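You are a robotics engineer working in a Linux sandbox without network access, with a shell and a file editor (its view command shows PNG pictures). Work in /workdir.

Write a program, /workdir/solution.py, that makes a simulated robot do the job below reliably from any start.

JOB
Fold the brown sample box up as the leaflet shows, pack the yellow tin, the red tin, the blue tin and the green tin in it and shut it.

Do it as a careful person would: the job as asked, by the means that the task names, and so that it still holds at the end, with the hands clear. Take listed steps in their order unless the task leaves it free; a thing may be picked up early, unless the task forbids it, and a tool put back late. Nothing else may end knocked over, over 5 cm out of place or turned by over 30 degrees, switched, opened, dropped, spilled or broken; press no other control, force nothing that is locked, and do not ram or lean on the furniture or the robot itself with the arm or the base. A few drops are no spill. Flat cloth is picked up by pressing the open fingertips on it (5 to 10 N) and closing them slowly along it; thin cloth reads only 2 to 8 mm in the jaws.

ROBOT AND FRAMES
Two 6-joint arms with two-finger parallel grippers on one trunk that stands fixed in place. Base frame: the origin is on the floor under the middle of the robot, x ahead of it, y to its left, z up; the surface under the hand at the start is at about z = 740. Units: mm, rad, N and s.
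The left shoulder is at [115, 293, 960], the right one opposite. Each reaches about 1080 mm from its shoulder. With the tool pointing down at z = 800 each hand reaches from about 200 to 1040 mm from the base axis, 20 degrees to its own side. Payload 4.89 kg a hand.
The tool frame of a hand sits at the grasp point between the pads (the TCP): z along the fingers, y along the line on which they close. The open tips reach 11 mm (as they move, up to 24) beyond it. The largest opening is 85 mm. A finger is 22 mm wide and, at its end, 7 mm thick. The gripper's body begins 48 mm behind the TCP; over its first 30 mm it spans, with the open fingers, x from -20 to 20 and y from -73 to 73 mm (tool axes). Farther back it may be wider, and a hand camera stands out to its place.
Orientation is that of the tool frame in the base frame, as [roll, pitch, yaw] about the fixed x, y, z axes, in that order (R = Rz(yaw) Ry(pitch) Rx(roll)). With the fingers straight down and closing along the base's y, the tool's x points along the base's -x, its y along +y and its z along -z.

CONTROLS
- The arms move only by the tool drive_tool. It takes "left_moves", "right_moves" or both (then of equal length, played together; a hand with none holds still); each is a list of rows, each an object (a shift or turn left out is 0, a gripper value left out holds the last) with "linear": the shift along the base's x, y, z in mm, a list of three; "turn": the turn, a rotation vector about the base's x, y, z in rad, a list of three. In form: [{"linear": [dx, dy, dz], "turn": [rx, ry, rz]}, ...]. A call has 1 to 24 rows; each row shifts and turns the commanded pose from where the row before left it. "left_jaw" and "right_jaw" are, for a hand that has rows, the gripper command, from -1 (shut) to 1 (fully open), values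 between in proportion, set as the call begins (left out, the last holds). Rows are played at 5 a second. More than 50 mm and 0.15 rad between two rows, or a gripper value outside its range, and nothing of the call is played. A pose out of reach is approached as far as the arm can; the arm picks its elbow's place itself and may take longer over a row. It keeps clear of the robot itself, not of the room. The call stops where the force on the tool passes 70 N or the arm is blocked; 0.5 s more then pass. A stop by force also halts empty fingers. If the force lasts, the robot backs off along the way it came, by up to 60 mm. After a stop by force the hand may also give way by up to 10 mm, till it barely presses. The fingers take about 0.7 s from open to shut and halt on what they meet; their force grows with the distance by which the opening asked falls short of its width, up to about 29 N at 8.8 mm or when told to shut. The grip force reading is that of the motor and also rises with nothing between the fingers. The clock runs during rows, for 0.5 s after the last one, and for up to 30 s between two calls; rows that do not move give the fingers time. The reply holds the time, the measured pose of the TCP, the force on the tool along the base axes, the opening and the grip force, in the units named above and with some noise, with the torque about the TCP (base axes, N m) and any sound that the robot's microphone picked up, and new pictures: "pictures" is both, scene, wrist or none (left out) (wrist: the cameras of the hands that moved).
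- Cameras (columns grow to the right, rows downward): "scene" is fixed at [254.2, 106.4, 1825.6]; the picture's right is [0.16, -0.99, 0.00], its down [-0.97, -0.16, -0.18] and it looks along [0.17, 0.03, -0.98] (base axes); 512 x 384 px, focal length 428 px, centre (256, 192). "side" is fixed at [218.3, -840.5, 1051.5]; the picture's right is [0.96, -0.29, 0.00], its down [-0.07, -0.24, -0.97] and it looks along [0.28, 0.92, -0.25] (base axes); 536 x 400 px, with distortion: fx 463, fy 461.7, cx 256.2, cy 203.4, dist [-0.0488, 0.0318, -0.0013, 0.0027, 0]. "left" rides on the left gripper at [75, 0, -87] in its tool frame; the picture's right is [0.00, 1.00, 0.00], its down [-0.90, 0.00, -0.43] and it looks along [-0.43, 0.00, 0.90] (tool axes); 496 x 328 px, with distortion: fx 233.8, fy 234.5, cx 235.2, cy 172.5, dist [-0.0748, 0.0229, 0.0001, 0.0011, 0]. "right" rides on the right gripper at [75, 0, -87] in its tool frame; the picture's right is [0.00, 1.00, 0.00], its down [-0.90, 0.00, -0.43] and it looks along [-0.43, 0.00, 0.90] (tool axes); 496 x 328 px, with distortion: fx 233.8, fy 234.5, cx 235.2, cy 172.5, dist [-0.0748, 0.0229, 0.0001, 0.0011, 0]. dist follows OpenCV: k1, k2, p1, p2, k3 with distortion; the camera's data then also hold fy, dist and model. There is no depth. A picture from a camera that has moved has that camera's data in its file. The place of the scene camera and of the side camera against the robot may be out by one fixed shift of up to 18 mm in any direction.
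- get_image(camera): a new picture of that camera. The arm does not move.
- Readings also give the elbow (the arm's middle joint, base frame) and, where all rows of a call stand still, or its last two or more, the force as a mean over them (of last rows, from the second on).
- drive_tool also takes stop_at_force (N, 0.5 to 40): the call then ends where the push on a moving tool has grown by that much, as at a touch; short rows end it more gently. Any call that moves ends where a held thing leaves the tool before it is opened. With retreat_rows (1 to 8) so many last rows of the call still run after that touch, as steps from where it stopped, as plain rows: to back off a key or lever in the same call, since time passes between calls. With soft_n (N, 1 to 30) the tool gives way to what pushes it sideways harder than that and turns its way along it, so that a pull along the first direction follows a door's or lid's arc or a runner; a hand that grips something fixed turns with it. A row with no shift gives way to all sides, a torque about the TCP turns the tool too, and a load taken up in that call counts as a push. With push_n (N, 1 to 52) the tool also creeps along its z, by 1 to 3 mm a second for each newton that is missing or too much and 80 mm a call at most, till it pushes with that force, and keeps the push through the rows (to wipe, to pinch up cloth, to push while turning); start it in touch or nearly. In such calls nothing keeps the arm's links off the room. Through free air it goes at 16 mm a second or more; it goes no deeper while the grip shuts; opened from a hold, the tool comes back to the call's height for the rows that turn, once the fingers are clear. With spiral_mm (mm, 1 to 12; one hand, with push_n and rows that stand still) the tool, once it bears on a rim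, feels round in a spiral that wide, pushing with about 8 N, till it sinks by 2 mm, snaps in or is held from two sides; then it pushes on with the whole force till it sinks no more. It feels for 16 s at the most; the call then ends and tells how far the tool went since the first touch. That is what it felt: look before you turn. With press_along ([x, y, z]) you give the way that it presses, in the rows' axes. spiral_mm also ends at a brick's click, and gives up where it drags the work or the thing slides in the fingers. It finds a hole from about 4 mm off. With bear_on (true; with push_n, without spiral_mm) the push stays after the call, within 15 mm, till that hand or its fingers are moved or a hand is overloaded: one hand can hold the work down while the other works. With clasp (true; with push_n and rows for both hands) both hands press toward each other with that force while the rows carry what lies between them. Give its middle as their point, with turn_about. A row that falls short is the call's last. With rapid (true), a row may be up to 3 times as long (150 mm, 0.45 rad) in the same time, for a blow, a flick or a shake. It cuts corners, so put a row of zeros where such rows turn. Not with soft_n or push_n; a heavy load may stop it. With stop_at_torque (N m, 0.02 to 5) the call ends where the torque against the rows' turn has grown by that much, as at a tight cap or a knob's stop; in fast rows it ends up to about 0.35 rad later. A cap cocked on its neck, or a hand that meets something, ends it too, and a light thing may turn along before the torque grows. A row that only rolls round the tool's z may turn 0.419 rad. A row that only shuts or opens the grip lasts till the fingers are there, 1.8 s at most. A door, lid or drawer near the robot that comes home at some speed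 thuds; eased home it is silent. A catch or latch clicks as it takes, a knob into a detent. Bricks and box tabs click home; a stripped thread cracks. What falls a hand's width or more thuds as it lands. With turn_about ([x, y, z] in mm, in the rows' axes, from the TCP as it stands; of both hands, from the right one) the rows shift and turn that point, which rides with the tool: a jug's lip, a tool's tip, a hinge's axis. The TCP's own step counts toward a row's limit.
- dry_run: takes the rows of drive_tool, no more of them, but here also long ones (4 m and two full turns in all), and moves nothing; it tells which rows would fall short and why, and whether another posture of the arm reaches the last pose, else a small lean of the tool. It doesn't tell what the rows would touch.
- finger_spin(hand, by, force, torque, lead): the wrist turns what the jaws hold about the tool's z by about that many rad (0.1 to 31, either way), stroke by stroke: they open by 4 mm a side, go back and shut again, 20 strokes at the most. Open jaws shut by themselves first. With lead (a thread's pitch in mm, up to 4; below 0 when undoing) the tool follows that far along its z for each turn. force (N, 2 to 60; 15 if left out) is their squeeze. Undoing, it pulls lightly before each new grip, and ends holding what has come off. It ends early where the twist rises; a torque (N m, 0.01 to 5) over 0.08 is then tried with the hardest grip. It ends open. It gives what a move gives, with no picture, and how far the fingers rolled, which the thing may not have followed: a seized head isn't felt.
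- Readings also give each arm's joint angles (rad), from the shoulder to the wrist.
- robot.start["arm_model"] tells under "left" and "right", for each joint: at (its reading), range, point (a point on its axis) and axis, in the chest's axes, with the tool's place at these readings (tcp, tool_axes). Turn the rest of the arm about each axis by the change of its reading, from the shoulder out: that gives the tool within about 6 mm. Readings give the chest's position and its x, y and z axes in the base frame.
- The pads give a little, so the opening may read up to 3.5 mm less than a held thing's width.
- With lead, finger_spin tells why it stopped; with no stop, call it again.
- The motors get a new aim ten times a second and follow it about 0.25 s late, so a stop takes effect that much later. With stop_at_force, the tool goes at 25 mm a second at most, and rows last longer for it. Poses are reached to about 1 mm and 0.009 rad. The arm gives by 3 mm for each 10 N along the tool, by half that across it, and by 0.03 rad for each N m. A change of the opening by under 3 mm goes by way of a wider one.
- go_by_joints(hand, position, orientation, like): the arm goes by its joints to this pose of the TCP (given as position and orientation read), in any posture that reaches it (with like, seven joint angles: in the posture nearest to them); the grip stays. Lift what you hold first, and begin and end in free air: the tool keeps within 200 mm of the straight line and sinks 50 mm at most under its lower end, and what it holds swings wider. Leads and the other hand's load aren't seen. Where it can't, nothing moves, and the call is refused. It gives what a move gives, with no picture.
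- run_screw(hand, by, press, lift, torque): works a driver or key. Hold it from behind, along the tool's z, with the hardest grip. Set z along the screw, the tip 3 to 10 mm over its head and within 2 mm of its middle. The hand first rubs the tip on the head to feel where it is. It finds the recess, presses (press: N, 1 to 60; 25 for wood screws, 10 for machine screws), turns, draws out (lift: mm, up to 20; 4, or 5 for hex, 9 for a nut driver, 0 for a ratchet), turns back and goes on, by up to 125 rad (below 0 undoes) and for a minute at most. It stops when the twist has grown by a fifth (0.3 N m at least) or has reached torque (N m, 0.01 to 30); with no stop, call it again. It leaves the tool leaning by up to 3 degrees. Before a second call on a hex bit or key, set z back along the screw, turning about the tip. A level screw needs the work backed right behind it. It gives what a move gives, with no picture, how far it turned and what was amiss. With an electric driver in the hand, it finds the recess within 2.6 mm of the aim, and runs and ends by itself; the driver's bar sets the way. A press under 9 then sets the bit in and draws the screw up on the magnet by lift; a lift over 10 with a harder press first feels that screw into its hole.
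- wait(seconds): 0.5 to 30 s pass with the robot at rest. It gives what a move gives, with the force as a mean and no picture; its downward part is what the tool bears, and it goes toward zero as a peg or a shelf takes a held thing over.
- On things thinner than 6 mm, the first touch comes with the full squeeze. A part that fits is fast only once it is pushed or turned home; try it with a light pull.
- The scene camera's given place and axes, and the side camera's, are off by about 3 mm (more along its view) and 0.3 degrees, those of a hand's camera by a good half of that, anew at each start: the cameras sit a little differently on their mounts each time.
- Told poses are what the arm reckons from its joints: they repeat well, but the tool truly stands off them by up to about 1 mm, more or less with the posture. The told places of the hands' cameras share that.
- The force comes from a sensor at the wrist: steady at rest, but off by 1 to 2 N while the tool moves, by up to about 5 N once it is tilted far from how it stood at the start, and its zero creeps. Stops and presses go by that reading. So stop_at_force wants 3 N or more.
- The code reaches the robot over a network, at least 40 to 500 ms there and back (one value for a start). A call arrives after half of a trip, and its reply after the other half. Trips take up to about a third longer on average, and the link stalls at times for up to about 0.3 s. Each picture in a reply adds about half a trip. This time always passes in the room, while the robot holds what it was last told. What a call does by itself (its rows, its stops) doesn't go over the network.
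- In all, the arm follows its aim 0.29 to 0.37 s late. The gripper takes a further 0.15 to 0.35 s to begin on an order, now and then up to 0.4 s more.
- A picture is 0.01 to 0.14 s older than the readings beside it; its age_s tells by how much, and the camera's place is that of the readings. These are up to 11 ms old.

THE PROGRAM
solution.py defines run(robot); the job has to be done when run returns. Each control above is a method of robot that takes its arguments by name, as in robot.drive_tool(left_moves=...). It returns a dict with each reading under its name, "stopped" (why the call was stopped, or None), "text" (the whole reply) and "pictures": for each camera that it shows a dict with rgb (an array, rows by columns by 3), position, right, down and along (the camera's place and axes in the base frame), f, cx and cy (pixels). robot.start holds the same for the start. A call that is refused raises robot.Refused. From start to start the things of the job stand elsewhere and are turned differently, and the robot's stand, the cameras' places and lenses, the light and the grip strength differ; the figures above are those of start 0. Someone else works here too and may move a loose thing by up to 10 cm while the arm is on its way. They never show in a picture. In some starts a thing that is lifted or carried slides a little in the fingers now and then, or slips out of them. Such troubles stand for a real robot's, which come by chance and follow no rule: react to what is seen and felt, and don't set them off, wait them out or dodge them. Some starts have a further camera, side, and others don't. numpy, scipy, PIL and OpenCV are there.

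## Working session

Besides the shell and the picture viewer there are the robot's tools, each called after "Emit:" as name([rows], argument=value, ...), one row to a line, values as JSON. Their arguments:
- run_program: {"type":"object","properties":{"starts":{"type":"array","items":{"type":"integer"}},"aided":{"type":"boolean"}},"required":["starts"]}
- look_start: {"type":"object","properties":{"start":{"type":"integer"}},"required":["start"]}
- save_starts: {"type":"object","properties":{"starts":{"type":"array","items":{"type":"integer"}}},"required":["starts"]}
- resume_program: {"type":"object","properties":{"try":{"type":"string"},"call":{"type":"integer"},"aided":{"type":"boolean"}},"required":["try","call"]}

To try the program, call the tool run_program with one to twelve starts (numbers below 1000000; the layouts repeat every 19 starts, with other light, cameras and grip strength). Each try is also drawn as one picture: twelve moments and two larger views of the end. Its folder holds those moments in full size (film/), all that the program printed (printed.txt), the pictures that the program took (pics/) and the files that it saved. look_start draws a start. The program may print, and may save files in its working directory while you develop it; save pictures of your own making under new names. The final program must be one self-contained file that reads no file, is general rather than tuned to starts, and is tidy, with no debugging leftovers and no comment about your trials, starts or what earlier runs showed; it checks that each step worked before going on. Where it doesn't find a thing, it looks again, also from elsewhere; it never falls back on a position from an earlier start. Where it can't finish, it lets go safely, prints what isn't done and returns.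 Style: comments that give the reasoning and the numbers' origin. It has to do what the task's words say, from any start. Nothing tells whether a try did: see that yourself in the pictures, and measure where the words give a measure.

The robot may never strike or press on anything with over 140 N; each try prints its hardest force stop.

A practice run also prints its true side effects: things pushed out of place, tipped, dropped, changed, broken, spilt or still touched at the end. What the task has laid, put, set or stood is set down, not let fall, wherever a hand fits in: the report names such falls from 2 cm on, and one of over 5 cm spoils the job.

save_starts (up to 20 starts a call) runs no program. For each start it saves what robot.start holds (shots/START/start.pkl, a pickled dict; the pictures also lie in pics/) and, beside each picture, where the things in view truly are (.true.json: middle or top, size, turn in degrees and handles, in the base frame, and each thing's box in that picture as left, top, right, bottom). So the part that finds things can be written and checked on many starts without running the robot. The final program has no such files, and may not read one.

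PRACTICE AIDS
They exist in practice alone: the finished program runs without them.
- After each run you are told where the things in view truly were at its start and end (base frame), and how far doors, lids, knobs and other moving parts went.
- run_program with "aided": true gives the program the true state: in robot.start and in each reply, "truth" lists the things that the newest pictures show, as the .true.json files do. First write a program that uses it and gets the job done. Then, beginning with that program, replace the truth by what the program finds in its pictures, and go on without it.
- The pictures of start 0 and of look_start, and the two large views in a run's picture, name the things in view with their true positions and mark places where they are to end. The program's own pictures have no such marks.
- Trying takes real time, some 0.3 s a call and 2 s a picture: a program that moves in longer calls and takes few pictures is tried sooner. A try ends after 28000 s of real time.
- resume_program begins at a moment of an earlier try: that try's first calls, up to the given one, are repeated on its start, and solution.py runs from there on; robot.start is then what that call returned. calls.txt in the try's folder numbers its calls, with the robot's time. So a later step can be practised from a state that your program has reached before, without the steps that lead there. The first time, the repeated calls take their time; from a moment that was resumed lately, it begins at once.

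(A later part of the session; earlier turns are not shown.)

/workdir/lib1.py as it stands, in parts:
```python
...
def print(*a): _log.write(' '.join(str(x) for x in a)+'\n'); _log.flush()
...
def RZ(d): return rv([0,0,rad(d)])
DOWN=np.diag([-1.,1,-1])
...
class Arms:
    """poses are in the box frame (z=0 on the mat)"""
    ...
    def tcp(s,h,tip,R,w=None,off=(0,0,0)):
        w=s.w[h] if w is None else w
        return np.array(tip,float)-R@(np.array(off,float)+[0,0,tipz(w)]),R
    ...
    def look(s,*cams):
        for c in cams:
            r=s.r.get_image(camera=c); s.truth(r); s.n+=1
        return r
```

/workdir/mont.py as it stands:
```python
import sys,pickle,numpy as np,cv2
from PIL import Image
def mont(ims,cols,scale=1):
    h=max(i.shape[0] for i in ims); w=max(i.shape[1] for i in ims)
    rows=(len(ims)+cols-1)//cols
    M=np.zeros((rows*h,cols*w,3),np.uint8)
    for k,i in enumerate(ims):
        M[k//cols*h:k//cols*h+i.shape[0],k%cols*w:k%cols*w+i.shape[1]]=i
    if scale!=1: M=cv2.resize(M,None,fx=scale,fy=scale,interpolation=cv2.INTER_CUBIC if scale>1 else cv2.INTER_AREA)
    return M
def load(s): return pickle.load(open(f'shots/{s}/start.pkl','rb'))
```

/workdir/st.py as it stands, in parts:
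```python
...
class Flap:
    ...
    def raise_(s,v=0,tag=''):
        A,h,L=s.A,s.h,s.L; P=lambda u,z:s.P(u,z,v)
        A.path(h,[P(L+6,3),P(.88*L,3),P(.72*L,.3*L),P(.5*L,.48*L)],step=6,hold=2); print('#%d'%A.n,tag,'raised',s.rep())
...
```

```bash
cd /workdir && ls && cat lib1.py && cat st.py
```

```text
e1.py
e2.py
e3.py
e4.py
e5.py
geo.py
lg
lib0.py
lib1.py
lst.py
mk.sh
mont.py
pics
runs
shots
show.py
solution.py
st.py
start0
v
import numpy as np, cv2, pickle, time, json
from scipy.spatial.transform import Rotation as Rot
np.set_printoptions(precision=1,suppress=True,linewidth=200)
rad=np.radians
_log=open('log.txt','w')
def print(*a): _log.write(' '.join(str(x) for x in a)+'\n'); _log.flush()
def unit(v):
    v=np.asarray(v,float); return v/np.linalg.norm(v)
def frame(z,y=None,x=None):
    z=unit(z)
    if y is not None:
        y=np.asarray(y,float); y=unit(y-z*(y@z)); x=np.cross(y,z)
    else:
        x=np.asarray(x,float); x=unit(x-z*(x@z)); y=np.cross(z,x)
    return np.column_stack([x,y,z])
def rv(v): return Rot.from_rotvec(v).as_matrix()
def RX(d): return rv([rad(d),0,0])
def RY(d): return rv([0,rad(d),0])
def RZ(d): return rv([0,0,rad(d)])
DOWN=np.diag([-1.,1,-1])
def tipz(w): return 24-57.15+np.sqrt(57.15**2-(w/2-5.5)**2)
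def jawcmd(w): return float(np.clip(w/42.5-1,-1,1))
SHORT={'left side':'Ls','right side':'Rs','left front ear':'Lfe','right front ear':'Rfe','front wall':'FW','wall top':'WT','inner wall':'IW','left back ear':'Lbe','right back ear':'Rbe','back wall':'BW','lid':'Lid','left lid wing':'Lw','right lid wing':'Rw','lid flap':'Fl'}
class Arms:
    """poses are in the box frame (z=0 on the mat)"""
    def __init__(s,robot,O,ang):
        s.r=robot; s.last=robot.start; s.p={}; s.R={}; s.O=np.array([O[0],O[1],740.]); s.B=RZ(ang); s.n=0; s.both=True
        s.w={h:s.last[h+'_width'] for h in('left','right')}
        s.f0={h:np.zeros(3) for h in('left','right')}
        for h in('left','right'): s.sync(h)
    def meas(s,h):
        return s.B.T@(np.array(s.last[h+'_position'],float)-s.O), s.B.T@Rot.from_euler('xyz',s.last[h+'_orientation']).as_matrix()
    def sync(s,h): s.p[h],s.R[h]=s.meas(h)
    def rebase(s,O,ang):
        O=np.array([O[0],O[1],740.]); B=RZ(ang)
        for h in s.p:
            s.p[h]=B.T@(s.B@s.p[h]+s.O-O); s.R[h]=B.T@s.B@s.R[h]
        s.O,s.B=O,B
    def force(s,h): return s.B.T@np.array(s.last[h+'_ft_force'])-s.f0[h]
    def tare(s,h): s.f0[h]=s.B.T@np.array(s.last[h+'_ft_force'])
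    def tip(s,h):
        p,R=s.meas(h); return p+R[:,2]*tipz(s.last[h+'_width'])
    def rows(s,h,path,step,astep):
        rows=[]; p0,R0=s.p[h],s.R[h]
        for p,R in path:
            d=p-p0; w=Rot.from_matrix(R@R0.T).as_rotvec()
            n=max(1,int(np.ceil(max(np.linalg.norm(d)/step,np.linalg.norm(w)/astep)-1e-6)))
            rows+=[{'linear':(s.B@d/n).tolist(),'turn':(s.B@w/n).tolist()}]*n; p0,R0=p,R
        return rows
    def play(s,paths,step=40,astep=0.13,w=None,pics=None,hold=0,tag='',**kw):
        rows={h:s.rows(h,paths[h],step,astep) for h in paths}
        n=max(len(r) for r in rows.values())+hold
        for h in rows: rows[h]=rows[h]+[{'linear':[0,0,0]}]*(n-len(rows[h]))
        for i in range(0,n,24):
            a={h+'_moves':rows[h][i:i+24] for h in rows}
            for h in (w or {}): a[h+'_jaw']=jawcmd(w[h]); s.w[h]=w[h]
            if pics and i+24>=n: a['pictures']=pics
            s.last=s.r.drive_tool(**a,**kw); s.n+=1
            if s.last['stopped']: break
        if s.last['stopped'] and 'held thing left' in s.last['stopped']:
            print('held thing left')
            for h in paths: s.sync(h)
            return s.play({h:paths[h][-1:] for h in paths},step,astep,w,pics,hold,tag,**kw)
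        for h in paths:
            if s.last['stopped'] or 'push_n' in kw or 'soft_n' in kw: s.sync(h)
            else: s.p[h],s.R[h]=paths[h][-1]
        snd=[l for l in s.last['text'].split('\n') if not l.startswith(('left','right','chest','time','stopped','stops so'))]
        if tag or (s.last['stopped'] and 'stop_at_force' not in kw) or snd:
            print('#%d t%.0f'%(s.n,s.last['time']),tag,*['| %s tip %s F %s w%.1f'%(h[0],s.tip(h),s.force(h),s.last[h+'_width']) for h in paths],*['o%s'%s.force(h).round().astype(int) for h in s.p if h not in paths],('STOP '+str(s.last['stopped'])[11:70].replace('the force on the tool ','')) if s.last['stopped'] else '',' '.join(snd)[:200])
        if pics: s.truth(s.last)
        return s.last
    def tcp(s,h,tip,R,w=None,off=(0,0,0)):
        w=s.w[h] if w is None else w
        return np.array(tip,float)-R@(np.array(off,float)+[0,0,tipz(w)]),R
    def go(s,h,tip=None,R=None,w=None,off=(0,0,0),**kw):
        R=s.R[h] if R is None else R
        pose=(s.p[h],R) if tip is None else s.tcp(h,tip,R,w,off)
        return s.play({h:[pose]},w=None if w is None else {h:w},**kw)
    def by(s,h,d,**kw): return s.play({h:[(s.p[h]+d,s.R[h])]},**kw)
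    def path(s,h,pts,off=(0,0,0),w=None,**kw):
        return s.play({h:[s.tcp(h,t,R,w,off) for t,R in pts]},w=None if w is None else {h:w},**kw)
    def truth(s,r):
        T=r.get('truth')
        if not T: return
        if isinstance(T,dict): T=T['things']
        o=[]
        for t in T:
            n=t['name'].replace('brown sample box ','')
            if n in SHORT and abs(t['now'])>0.7: o.append('%s %.0f'%(SHORT[n],t['now']))
            if n=='brown sample box':
                s.box=t; d=s.B.T@(np.array(t['centre'])-s.O); da=(t['yaw']+180-np.degrees(np.arctan2(s.B[1,0],s.B[0,0]))+180)%360-180
                if np.linalg.norm(d-[0,0,1])>1.4 or abs(da)>1 or t['tilt']: o.insert(0,'box %s dyaw %.0f tilt %s;'%(d,da,t['tilt']))
        print('    T:',' '.join(o))
    def look(s,*cams):
        for c in cams:
            r=s.r.get_image(camera=c); s.truth(r); s.n+=1
        return r
F,B='left','right'
def hold(A,h,x,y,R,w=0,n=30,z=18):
    A.go(h,[x,y,z+60],R,w=w)
    A.go(h,[x,y,z],R,hold=2,step=25); A.tare(h)
    A.by(h,[0,0,-20],stop_at_force=4)
    A.by(h,[0,0,0],hold=3,push_n=n,bear_on=True,press_along=[0,0,-1])
def unhold(A,h,up=60):
    A.by(h,[0,0,25],step=13,hold=1); A.sync(h); A.by(h,[0,0,up-15])
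class Flap:
    def __init__(s,A,h,hinge,out,L,R,w=30):
        s.A,s.h,s.L,s.R,s.w=A,h,L,R,w; s.hinge=np.array([*hinge,0.]); s.out=np.array([*out,0.]); s.z=0.9
        s.side=np.cross([0,0,1],s.out)
    def P(s,u,z,v=0): return (s.hinge+s.out*(11+u)+s.side*v+[0,0,s.z+z],s.R)
    def N(s): return s.A.force(s.h)@s.out
    def rep(s):
        A,h=s.A,s.h; p=A.tip(h)-s.hinge; f=A.force(h)
        return 'u%.1f z%.1f N%.1f Fz%.1f;'%(p@s.out-11,p[2]-s.z,f@s.out,f[2])
    def pry(s,top=62,tag='',N0=10):
        A,h,P=s.A,s.h,s.P
        A.path(h,[P(s.L+8,70)],w=s.w); A.path(h,[P(s.L+8,5)],step=25,hold=2); A.tare(h)
        A.by(h,[0,0,-12],stop_at_force=3); s.z=A.tip(h)[2]
        u=s.L-3
        for k in range(4):
            A.path(h,[P(s.L+4,-1),P(u,-1)],step=3,hold=2); o=[s.rep()]
            while k==0 and s.N()<N0-2 and u>s.L-12:
                u-=max(1,(N0-s.N())/2.5); A.path(h,[P(u,-1)],hold=2); o.append(s.rep())
            if k==0: s.L=(A.tip(h)-s.hinge)@s.out-11; u=min(u,s.L-3.5)
            arc=lambda a:P(u*np.cos(rad(a))+1.3*np.sin(rad(a)),u*np.sin(rad(a))+1.3*(1-np.cos(rad(a))))
            A.path(h,[arc(a) for a in (2,6,12,20,28)],hold=2); o.append(s.rep()); ok=s.N()>2.5; a=28
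            if ok:
                A.path(h,[arc(a) for a in np.linspace(36,top,4)],hold=2); o.append(s.rep()); a=top; ok=np.linalg.norm(A.force(h))>2.5
            print('#%d'%A.n,tag,'pry L%.1f z%.1f'%(s.L,s.z),*o)
            A.path(h,[P((s.L+6)*np.cos(rad(b)),(s.L+6)*np.sin(rad(b))) for b in np.linspace(a,10,4)]+[P(s.L+6,3)],step=15)
            if ok: return True
    def raise_(s,v=0,tag=''):
        A,h,L=s.A,s.h,s.L; P=lambda u,z:s.P(u,z,v)
        A.path(h,[P(L+6,3),P(.88*L,3),P(.72*L,.3*L),P(.5*L,.48*L)],step=6,hold=2); print('#%d'%A.n,tag,'raised',s.rep())
    def over(s,top,r=33,v=0,dwell=10,tag='',wait=0):
        A,h,L=s.A,s.h,s.L; P=lambda u,z:s.P(u,z,v)
        def Q(a): return P(r*np.cos(rad(a))+1.3*np.sin(rad(a)),r*np.sin(rad(a))-1.3*np.cos(rad(a))+1.3)
        A.path(h,[Q(a) for a in list(range(90,top,10))+[top]],step=8,hold=dwell); print('#%d'%A.n,tag,'over',s.rep())
        if wait: A.look('side'); A.last=A.r.wait(seconds=wait); A.n+=1; print('waited',s.rep())
        A.path(h,[Q(a) for a in range(top-10,99,-15)]+[P(5,L+20)],step=14)
def ear(A,h,sx,sy,yaw0,top=163,r=52):
    def P(a,z=16,dx=0): return ([sx*(87.5+dx-r*np.sin(rad(a))),sy*(66+r*np.cos(rad(a))),z],RZ(yaw0+sx*sy*a)@DOWN)
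    A.path(h,[P(0,75,6)],w=40); A.path(h,[P(0,16,6)],step=25)
    A.path(h,[P(0,16,6),P(0)],w=1,hold=3,tag='ear pinched')
    A.path(h,[P(a) for a in np.linspace(8,90,11)],hold=2,astep=.145,tag='ear 90'); print('   M',A.last[h+'_moment'])
    A.path(h,[P(a) for a in np.linspace(98,top,10)],hold=10,astep=.145,tag='ear top'); print('   M',A.last[h+'_moment'])
    A.path(h,[P(a) for a in np.linspace(top-8,86,10)],astep=.145)
    A.path(h,[P(86)],w=20,hold=2); A.path(h,[P(86,75)],step=25); A.look('side')
def sides(A):
    hold(A,F,0,45,RX(-45)@RZ(-90)@DOWN,w=25)
    for sx in(1,-1):
        f=Flap(A,B,(sx*86.5,25),(sx,0),48,DOWN)
        f.pry(tag='side'); f.raise_(v=-sx*30); f.over(148,v=-sx*30,dwell=2,wait=20 if sx>0 else 10)
    A.go(B,[-60,-150,130],DOWN)
    unhold(A,F,110)
def front_ears(A):
    A.go(F,[0,170,110],RZ(-90)@DOWN)
    hold(A,B,0,-40,RX(45)@RZ(90)@DOWN,w=40)
    ear(A,F,-1,1,90); ear(A,F,1,1,-90); A.go(F,[0,150,90],RZ(-90)@DOWN)
def front_wall(A):
    f=Flap(A,F,(0,121),(0,1),49,RZ(-90)@DOWN,w=10)
    f.pry(top=50,tag='front'); A.look('side')
    dy=f.L-49
    def T(th,psi,d=0,up=0): return ([0,69+dy+52*np.cos(rad(th))+22*np.cos(rad(psi))+d,2.2+52*np.sin(rad(th))+22*np.sin(rad(psi))+up],RX(psi-90)@DOWN)
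    A.by(F,[0,0,50]); A.path(F,[T(0,45,32,50)],w=30); A.path(F,[T(0,45,32),T(0,45)],step=15,tag='scoop')
    A.path(F,[T(0,45)],w=0,hold=4,tag='pinch'); A.look('side')
    A.path(F,[T(t,45+t*.65) for t in range(5,90,6)],step=10,hold=4,tag='up'); A.look('side')
    A.path(F,[T(t,t+18) for t in range(80,45,-8)],step=10)
    A.path(F,[T(48,66)]*3+[T(48,66,18,42)],w=40,step=20); A.look('side')
def roll(A):
    def T(y,z,a,w): return A.tcp(F,[0,y,z],RX(-a)@DOWN,w,(0,w/2,0))
    A.play({F:[T(190,100,35,60),T(190,50,60,60)]},w={F:60})
    A.play({F:[T(165,14,60,60),T(120,14,60,60),T(85,26,60,60),T(70,33,60,60)]},step=8,hold=2,tag='roll in'); A.look('side')
    A.play({F:[T(70,33,58,46)]},step=8)
    A.play({F:[T(70,33,58,46),T(70,33,52,46),T(70,33,46,34)]},w={F:46},hold=2,tag='w46'); A.look('side')
    A.play({F:[T(70,32,a,34) for a in (44,37,30,23)]},w={F:34},step=6,hold=2,tag='roll 2'); A.look('side')
    A.play({F:[T(70,30,a,34) for a in (15,7,0)]+[T(70,22,0,34)]},step=6,hold=2,tag='roll down'); A.look('side')
    A.play({F:[T(70,20,0,26),T(70,15,0,24)]},w={F:24},hold=3,tag='w'); A.look('side')
    A.go(F,[0,65.5,13],DOWN,w=0,hold=6,tag='squeeze'); A.look('side')
    A.by(F,[0,0,-5],step=3,hold=2,tag='down'); A.look('side')
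    A.go(F,w=30,hold=4,tag='open'); A.look('side')
def pinch_fw(A,h,x,R=DOWN):
    A.go(h,[x,65.5,75],R,w=30); A.go(h,[x,65.5,16],R,step=25); A.go(h,w=0,hold=4,tag='pinch fw')
def let_go(A,h,up=62):
    A.go(h,w=30,hold=3); A.by(h,[0,0,up],step=30)
def back_ears(A):
    pinch_fw(A,F,-48); unhold(A,B,70)
    ear(A,B,1,-1,90,r=47)
    let_go(A,F); pinch_fw(A,F,48)
    ear(A,B,-1,-1,-90,r=47)
    let_go(A,F); A.go(F,[0,260,160])
def tip_tray(A,O=None,ang=0):
    pinch_fw(A,B,0)
    def P(a): return (np.array([0,-69,1.3])+RX(a)@[0,134.5,14.7],RX(a)@DOWN)
    A.path(B,[P(a) for a in range(5,46,5)],hold=2,tag='tip 45'); print('   M',A.last[B+'_moment']); A.look('side')
    A.path(B,[P(a) for a in range(51,94,6)],hold=10,tag='tip 93'); print('   M',A.last[B+'_moment']); A.look('side')
    A.path(B,[P(a) for a in range(84,-1,-7)],hold=1,tag='back'); A.look('side')
    if O is not None:
        A.by(B,[0,0,3]); A.rebase(O,ang); A.go(B,[0,65.5,19],DOWN,step=20); A.by(B,[0,0,-3])
    let_go(A,B,100); A.go(B,[-40,40,260]); A.go(B,[-40,-300,260]); A.look('side')
def hold_lid(A):
    R=RX(-30)@RZ(90)@DOWN; s=82
    def P(b,n=1.3): return (np.array([0,-69,1.3])+RX(-b)@[0,-s,n]+[0,-9.5,5.5],R)
    A.go(F,[0,-40,150],R,w=30); A.path(F,[P(55,15)],step=25)
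    A.path(F,[P(b) for b in (52,44,36,28,20,12,6)],step=8,hold=2); A.tare(F)
    A.by(F,[0,0,-20],stop_at_force=4)
    A.by(F,[0,0,0],hold=3,push_n=30,bear_on=True,press_along=[0,0,-1],tag='lid held'); A.look('side')
def lid_flaps(A):
    for sx in(1,-1):
        R=RZ(90+sx*90)@DOWN
        if sx<0: A.go(B,[30,-290,110],RZ(90)@DOWN)
        A.go(B,[sx*140,-220,110],R,w=10)
        f=Flap(A,B,(sx*82,-183),(sx,0),39.5,R,w=10)
        f.pry(tag='wing'); f.raise_(v=-sx*20); f.over(180,r=29,v=-sx*20,dwell=12); A.look('side')
    A.go(B,[-60,-300,110],RZ(45)@DOWN)
    f=Flap(A,B,(0,-245),(0,-1),40,RZ(90)@DOWN,w=10)
    f.pry(tag='flap'); f.raise_(); f.over(118,r=29,dwell=4); A.look('side')
    A.go(B,[0,-330,200])
def release_lid(A):
    R=RX(-30)@RZ(90)@DOWN; s=82
    def P(b,n=1.3): return (np.array([0,-69,1.3])+RX(-b)@[0,-s,n]+[0,-9.5,5.5],R)
    A.path(F,[P(b) for b in (6,14,22,30,38,46,54)]+[P(55,25)],step=6)
    A.go(F,[0,0,160]); A.look('side')
```

```bash
cd /workdir; cat e4.py; cat e5.py; cat show.py; cat lg mk.sh; ls runs 2>/dev/null | tail
```

```text
def run(robot):
    A=Arms(robot,(468.3,-99.6),-7.3)
    sides(A); A.look('scene')
    front_ears(A); A.look('side')
    front_wall(A)
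    roll(A)
def run(robot):
    A=Arms(robot,(469.7,-99.7),-7.3)
    back_ears(A); tip_tray(A,(480,-50),0); hold_lid(A); lid_flaps(A); release_lid(A)
# usage: show.py run cols scale pat[:x0,y0,x1,y1] ...
import sys,glob,re
from mont import *
run=sorted(glob.glob('runs/%03d_*'%int(sys.argv[1].split('.')[0])))[0] if sys.argv[1].isdigit() else sys.argv[1]
ims=[]
for a in sys.argv[4:]:
    pat,_,crop=a.partition(':')
    fs=sorted(glob.glob(f'{run}/film/*.png')) if pat=='film' else sorted(f for f in glob.glob(f'{run}/pics/*.png')+glob.glob(f'{run}/film/*.png')+glob.glob(f'{run}/*.png') if re.search(pat,f.split('/')[-1]))
    for f in fs:
        if f.endswith('film.png'): continue
        i=np.array(Image.open(f).convert('RGB'))
        if crop: x0,y0,x1,y1=map(int,crop.split(',')); i=i[y0:y1,x0:x1]
        s=float(sys.argv[3]); i=cv2.resize(i,None,fx=s,fy=s,interpolation=cv2.INTER_CUBIC if s>1 else cv2.INTER_AREA)
        cv2.putText(i,f.split('/')[-1][:-4],(2,12),0,.45,(255,0,0),1); ims.append(i)
M=mont(ims,min(len(ims),int(sys.argv[2]))); Image.fromarray(M).save('v/a.png'); print(len(ims),M.shape)
#!/bin/bash
cd /workdir; d=$(ls -d runs/* | tail -1); echo $d; cat $d/log.txt | sed 's/  */ /g; s/\[ /[/g; s/ \]/]/g'; tail -5 $d/printed.txt
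#!/bin/bash
cat lib1.py st.py $1 > solution.py
014_start0
015_start0
016_start0
017_start0
018_start0
019_start0
020_start0
021_start0
022_start0
023_start0
```

```bash
cd /workdir && ./lg | cut -c1-260; ls runs/023_start0 runs/023_start0/film runs/023_start0/pics; tail -50 runs/023_start0/calls.txt | cut -c1-200
```

```text
runs/023_start0
#3 t248 pinch fw | l tip [-49.2 65.2 15.2] F [-1.3 1.3 3.] w9.6 o[-2 1 29] 
held thing left
#9 t259 ear pinched | r tip [86.4 -113.1 16.3] F [1.1 -0.8 0.3] w2.9 o[1 0 0] 
#10 t262 ear 90 | r tip [39.4 -66.5 16.6] F [0.3 0.2 0.] w2.9 o[1 0 1] 
 M [0.02, 0.07, 0.03]
#11 t267 ear top | r tip [70.9 -21.8 16.4] F [-6.3 -2.6 1.9] w4.5 o[7 2 0] 
 M [0.16, 0.21, 0.78]
 T: box [0.5 -1.3 2.] dyaw 0 tilt 0; Rfe 90 WT 86 IW 94 FW 90 Rs 89 Lbe 86 Lfe 90 Ls 90 Rbe -5
#20 t282 pinch fw | l tip [47. 64.6 15.4] F [0.7 -0.5 0.5] w9.6 o[0 0 0] 
#23 t289 ear pinched | r tip [-88.1 -112.9 17.3] F [2.8 1. -0.6] w3.2 o[-1 -1 0] 
#24 t292 ear 90 | r tip [-41.1 -66.1 17.1] F [2.5 0.1 -0.2] w3.2 o[-1 -1 0] 
 M [0.09, 0.06, -0.06]
#25 t297 ear top | r tip [-72.1 -22.4 16.9] F [10.5 -2.1 0.1] w4.5 o[-8 1 2] 
 M [-0.23, 0.29, -0.9]
 T: box [-0.5 -1.4 2.] dyaw 0 tilt 0; Lfe 90 WT 86 IW 95 FW 90 Rbe 86 Ls 90 Rfe 90 Rs 89 Lbe 86
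#35 t313 pinch fw | r tip [-1. 65.5 15.7] F [0.4 -0.2 0.5] w9.6 o[0 0 0] 
#36 t316 tip 45 | r tip [-0.3 15.7 108.1] F [-0.2 0.4 2.6] w9.6 o[0 -1 0] 
 M [-0.46, 0.01, -0.15]
 T: box [0.2 -22.5 53.] dyaw -1 tilt 43; WT 86 IW 95 FW 90 Rfe 90 Lfe 90 Rs 89 Ls 90 Rbe 86 Lbe 86 BW 38
#38 t321 tip 93 | r tip [-0.9 -90.5 136.8] F [-1.6 2.1 6.2] w9.6 o[0 -1 0] 
 M [-0.45, 0.04, -0.18]
 T: box [-0.3 -73.9 72.] dyaw 0 tilt 92; WT 86 IW 95 FW 90 Rfe 90 Lfe 90 Rs 89 Ls 90 BW 90 Rbe 90 Lbe 90
#40 t325 back | r tip [-0.5 65.2 16.8] F [0.2 0.1 0.5] w9.6 o[1 0 0] 
 T: WT 86 IW 95 FW 90 Rfe 90 Lfe 90 Rs 89 Ls 90 Rbe 87 Lbe 87 BW 37
 T: WT 86 FW 89 IW 94 Lfe 90 Rfe 90 Ls 90
#54 t348 lid held | l tip [-0.3 -160.5 9.] F [-1.8 0.5 28.4] w31.7 o[0 0 0] 
 T: box [0. -15. 42.] dyaw 0 tilt 36; BW 36 Rbe 87 Lbe 87 Rs 89 Ls 90 WT 86 IW 94
#63 wing pry L40.8 z0.3 u40.8 z0.0 N8.7 Fz1.6; u37.0 z17.6 N9.0 Fz-0.7; u21.4 z34.2 N6.5 Fz3.6;
#65 raised u46.7 z2.8 N0.1 Fz0.0;
#66 over u2.6 z2.4 N4.0 Fz38.4;
 T: box [0. -15. 42.] dyaw 0 tilt 36; BW 36 Lw 50 Rbe 87 Lbe 87 Rs 89 Ls 90 WT 86 IW 94
#72 t387 | r tip [-112.1 -176.4 3.3] F [-0.2 0.5 5.6] w10.2 o[-1 1 3] STOP row 4 (right hand): passed its limit 
#78 wing pry L24.9 z3.4 u36.8 z-1.5 N0.4 Fz-5.4; u32.9 z-1.5 N0.0 Fz-5.7; u29.2 z-1.5 N0.4 Fz-5.3; u24.9 z-1.4 N0.7 Fz-5.8; u19.8 z9.5 N-0.1 Fz-6.6;
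#81 wing pry L24.9 z3.4 u22.1 z-1.8 N0.5 Fz-5.6; u19.5 z9.8 N-0.2 Fz-6.2;
#84 wing pry L24.9 z3.4 u21.9 z-1.7 N-0.2 Fz-5.7; u19.9 z9.3 N0.1 Fz-6.2;
#87 wing pry L24.9 z3.4 u23.0 z-1.5 N0.3 Fz-6.0; u20.7 z10.2 N0.0 Fz-5.9;
#89 raised u13.7 z11.5 N0.0 Fz-5.7;
#90 over u-27.7 z1.4 N0.1 Fz-5.9;
 T: box [10. -13. 42.] dyaw 3 tilt 36; BW 36 Rbe 87 Lbe 87 Lw 49 Rs 89 Ls 90 WT 86 IW 94
#102 flap pry L26.1 z0.1 u37.6 z0.2 N2.3 Fz3.3; u34.8 z0.1 N3.1 Fz3.3; u31.2 z0.3 N3.0 Fz4.2; u28.8 z0.1 N2.5 Fz3.6; u26.1 z0.1 N2.6 Fz3.9; u21.1 z10.5 N0.7 Fz-0.2;
#105 flap pry L26.1 z0.1 u23.4 z0.3 N2.1 Fz3.2; u20.8 z11.4 N0.5 Fz-0.3;
#108 flap pry L26.1 z0.1 u23.3 z0.0 N2.4 Fz3.3; u20.8 z10.8 N0.1 Fz-0.1;
#111 flap pry L26.1 z0.1 u23.7 z0.0 N2.2 Fz3.0; u21.0 z11.6 N-0.1 Fz0.1;
#113 raised u13.7 z13.1 N0.6 Fz0.0;
#114 over u-12.2 z27.8 N0.3 Fz0.5;
 T: box [17. 5. 42.] dyaw 1 tilt 36; Fl 1 BW 36 Rbe 87 Lw 49 Lbe 87 Rs 89 Ls 90 WT 86 IW 94
 T: box [17. 5. 42.] dyaw 1 tilt 36; WT 86 FW 89 IW 94 Rfe 90 Lfe 90 Rs 89 Ls 90 Rbe 87 Lbe 87 BW 36 Fl 1
runs/023_start0:
calls.txt
film
film.png
log.txt
pics
printed.txt
solution.py

runs/023_start0/film:
00_210s.png
01_222s.png
02_246s.png
03_262s.png
04_292s.png
05_308s.png
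06_345s.png
07_365s.png
08_406s.png
09_427s.png
10_475s.png
11_481s.png

runs/023_start0/pics:
148_left.json
148_left.png
165_side.json
165_side.png
181_side.json
181_side.png
190_side.json
190_side.png
192_side.json
192_side.png
195_side.json
195_side.png
203_side.json
203_side.png
210_side.json
210_side.png
224_side.json
224_side.png
251_side.json
251_side.png
276_side.json
276_side.png
281_side.json
281_side.png
190 385.5 s drive_tool
191 387.0 s drive_tool
192 388.0 s drive_tool
193 391.5 s drive_tool
194 393.0 s drive_tool
195 394.3 s drive_tool
196 395.6 s drive_tool
197 397.8 s drive_tool
198 399.7 s drive_tool
199 401.8 s drive_tool
200 403.9 s drive_tool
201 405.9 s drive_tool
202 408.1 s drive_tool
203 410.2 s drive_tool
204 412.8 s drive_tool
205 414.9 s drive_tool
206 417.0 s drive_tool
207 418.7 s drive_tool
208 421.9 s drive_tool
209 427.4 s drive_tool
210 429.6 s drive_tool
211 429.7 s get_image
212 431.9 s drive_tool
213 434.0 s drive_tool
214 435.7 s drive_tool
215 437.0 s drive_tool
216 439.1 s drive_tool
217 440.5 s drive_tool
218 441.8 s drive_tool
219 443.1 s drive_tool
220 444.5 s drive_tool
221 446.6 s drive_tool
222 448.3 s drive_tool
223 450.5 s drive_tool
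224 452.6 s drive_tool
225 454.3 s drive_tool
226 456.4 s drive_tool
227 458.6 s drive_tool
228 460.3 s drive_tool
229 462.5 s drive_tool
230 464.6 s drive_tool
231 466.4 s drive_tool
232 468.9 s drive_tool
233 471.6 s drive_tool
234 473.0 s drive_tool
235 473.3 s get_image
236 475.1 s drive_tool
237 479.7 s drive_tool
238 481.2 s drive_tool
239 481.4 s get_image
```

```bash
cd /workdir && python show.py 23 4 0.8 film
```

```text
12 (960, 2048, 3)
```

View /workdir/v/a.png

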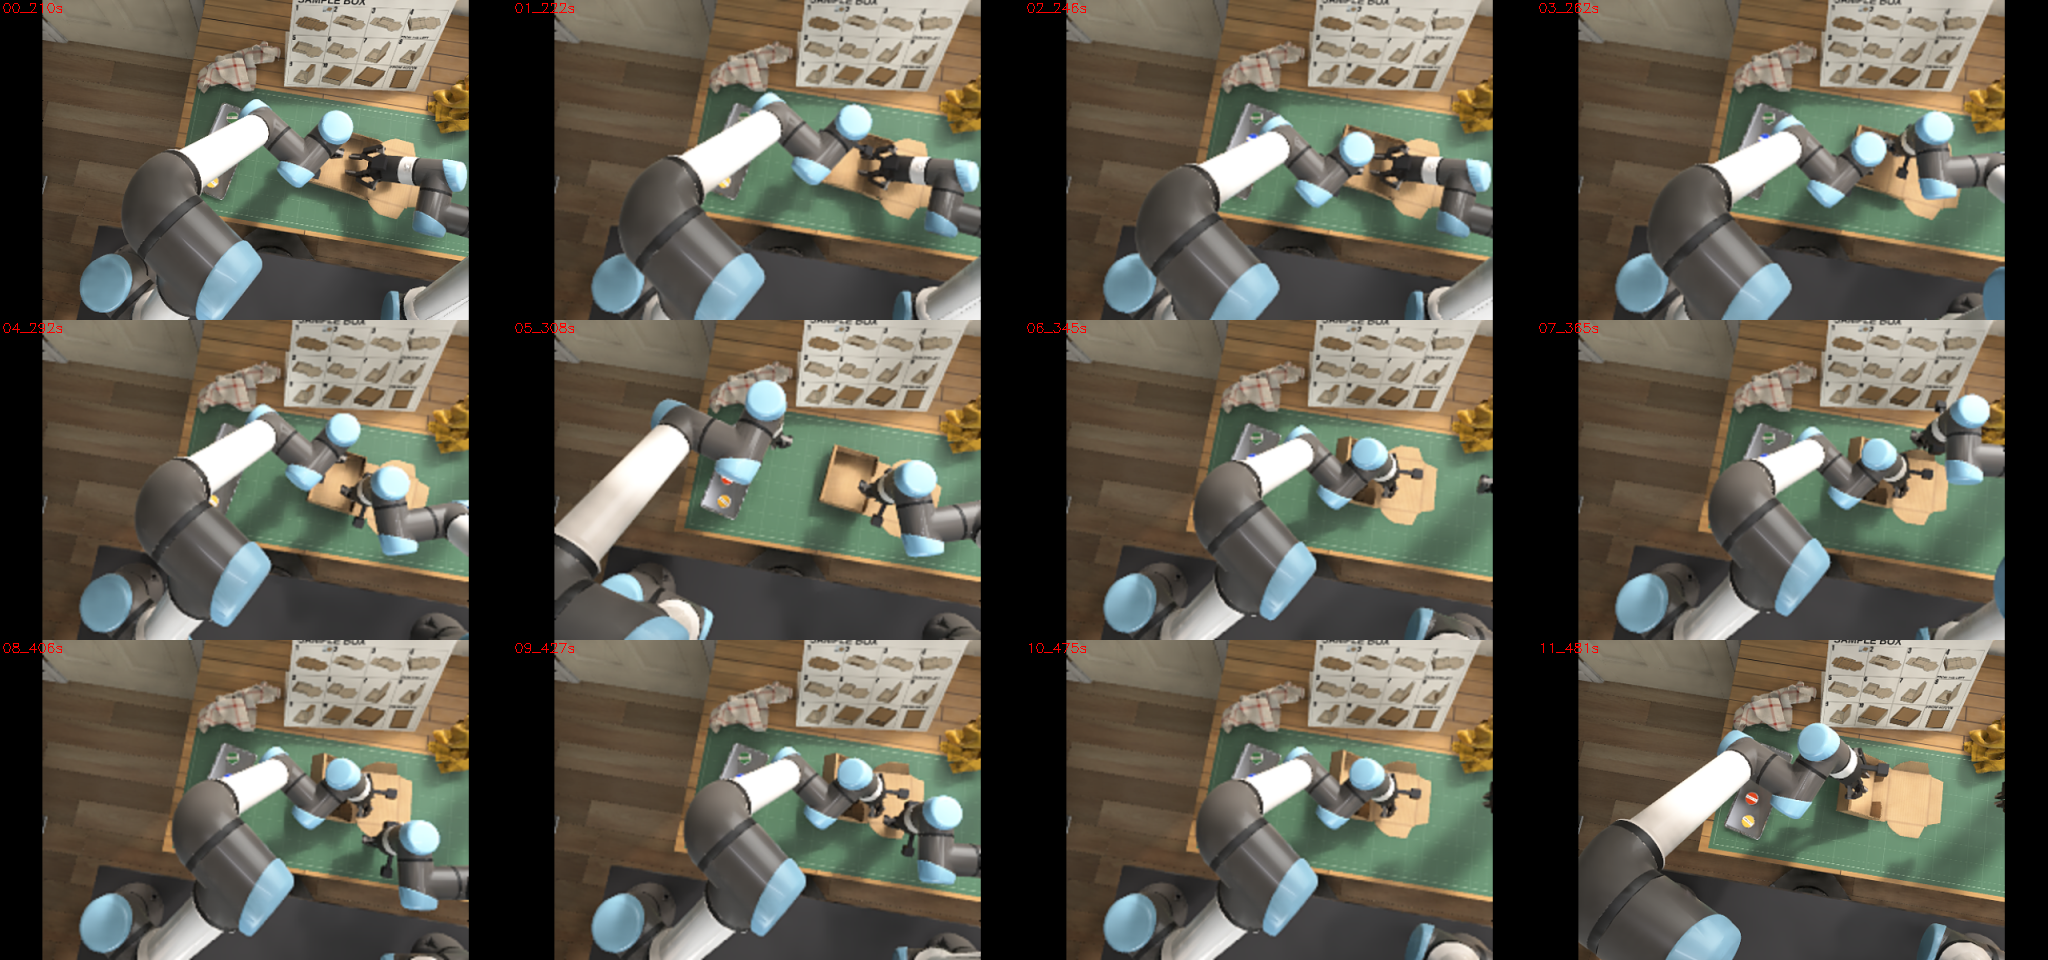

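```bash
cd /workdir && sed -n 170,192p runs/023_start0/calls.txt; cat runs/023_start0/printed.txt | tail -20 | cut -c1-400; python - <<'E'
import pickle
s=pickle.load(open('shots/0/start.pkl','rb'))
print(s.keys()); print(s['arm_model'])
E
```

```text
170 341.1 s drive_tool
171 345.2 s drive_tool
172 346.6 s drive_tool
173 348.2 s drive_tool
174 348.3 s get_image
175 354.0 s drive_tool
176 354.9 s drive_tool
177 356.0 s drive_tool
178 357.8 s drive_tool
179 359.2 s drive_tool
180 361.1 s drive_tool
181 363.3 s drive_tool
182 365.2 s drive_tool
183 366.9 s drive_tool
184 368.4 s drive_tool
185 374.0 s drive_tool
186 377.1 s drive_tool
187 377.3 s get_image
188 380.8 s drive_tool
189 384.4 s drive_tool
190 385.5 s drive_tool
191 387.0 s drive_tool
192 388.0 s drive_tool
dict_keys(['stopped', 'text', 'time', 'left_position', 'left_orientation', 'left_ft_force', 'left_moment', 'left_width', 'left_grasp_force', 'left_joint angles', 'left_elbow', 'right_position', 'right_orientation', 'right_ft_force', 'right_moment', 'right_width', 'right_grasp_force', 'right_joint angles', 'right_elbow', 'chest position', 'chest axes', 'pictures', 'arm_model'])
{'left': {'at': [-0.41103, 0.04643, 0.0, 1.77203, 1.82195, 1.57027, -0.41242], 'range': [[-2.96706, 2.96706], [-1.65806, 1.95477], [0.0, 0.0], [0.03491, 2.86234], [-1.15192, 4.76475], [-2.96706, 2.96706], [-3.05433, 3.05433]], 'point': [[60.0, 420.0, 0.0], [115.1, 293.5, 0.0], [115.1, 293.5, 0.0], [80.9, 421.5, 424.5], [429.3, 573.3, 328.4], [480.0, 456.9, 328.4], [572.1, 497.0, 228.8]], 'axis': [[0.0, 0.0, -1.0], [-0.3996, 0.9167, 0.0], [0.0, 0.0, 0.0], [-0.3996, 0.9167, 0.0], [0.3996, -0.9167, 0.0], [0.9167, 0.3996, 0.0035], [-0.0034, -0.001, 1.0]], 'slides': [False, False, False, False, False, False, False], 'tcp': [572.5, 497.1,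 86.7], 'tool_axes': [[-1.0, 0.0014, -0.0034], [0.0014, 1.0, 0.001], [0.0034, 0.001, -1.0]]}, 'right': {'at': [0.46583, 0.33912, 0.0, 1.4118, 1.75161, 1.57115, 0.4653], 'range': [[-2.96706, 2.96706], [-1.65806, 1.95477], [0.0, 0.0], [0.03491, 2.86234], [-1.15192, 4.76475], [-2.96706, 2.96706], [-3.05433, 3.05433]], 'point': [[60.0, -420.0, 0.0], [-2.0, -296.7, 0.0], [-2.0, -296.7, 0.0], [183.2, -350.2, 400.8], [527.8, -177.0, 330.6], [470.7, -63.6, 330.6], [560.2, -18.7, 230.7]], 'axis': [[0.0, 0.0, 1.0], [-0.4491, 0.8935, 0.0], [0.0, 0.0, 0.0], [-0.4491, 0.8935, 0.0], [0.4491, -0.8935, 0.0], [-0.8935, -0.4491, -0.0008], [0.0009, 0.0, -1.0]], 'slides': [False, False, False, False, False, False, False], 'tcp': [560.3, -18.7, 88.6], 'tool_axes': [[-1.0, -0.0005, -0.0009], [-0.0005, 1.0, 0.0], [0.0009, 0.0, -1.0]]}}
```

```bash
cd /workdir && cat > e5.py <<'E'
def run(robot):
    A=Arms(robot,(480,-50),0)
    print(robot.start['text'])
    R=RZ(180)@DOWN; A.w[B]=10
    f=Flap(A,B,(82,-183),(1,0),40.8,R,w=10); f.z=0.3
    P=lambda u,z:f.P(u,z,-20); L=f.L
    rows=A.rows(B,[A.tcp(B,*p) for p in [P(L+6,3),P(.88*L,3),P(.72*L,.3*L),P(.5*L,.48*L)]],6,.13)
    print(robot.dry_run(right_moves=rows)['text'])
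    f.raise_(v=-20); print(A.last['text'])
    A.look('side','scene')
E
./mk.sh e5.py
```

```text
(no output)
```

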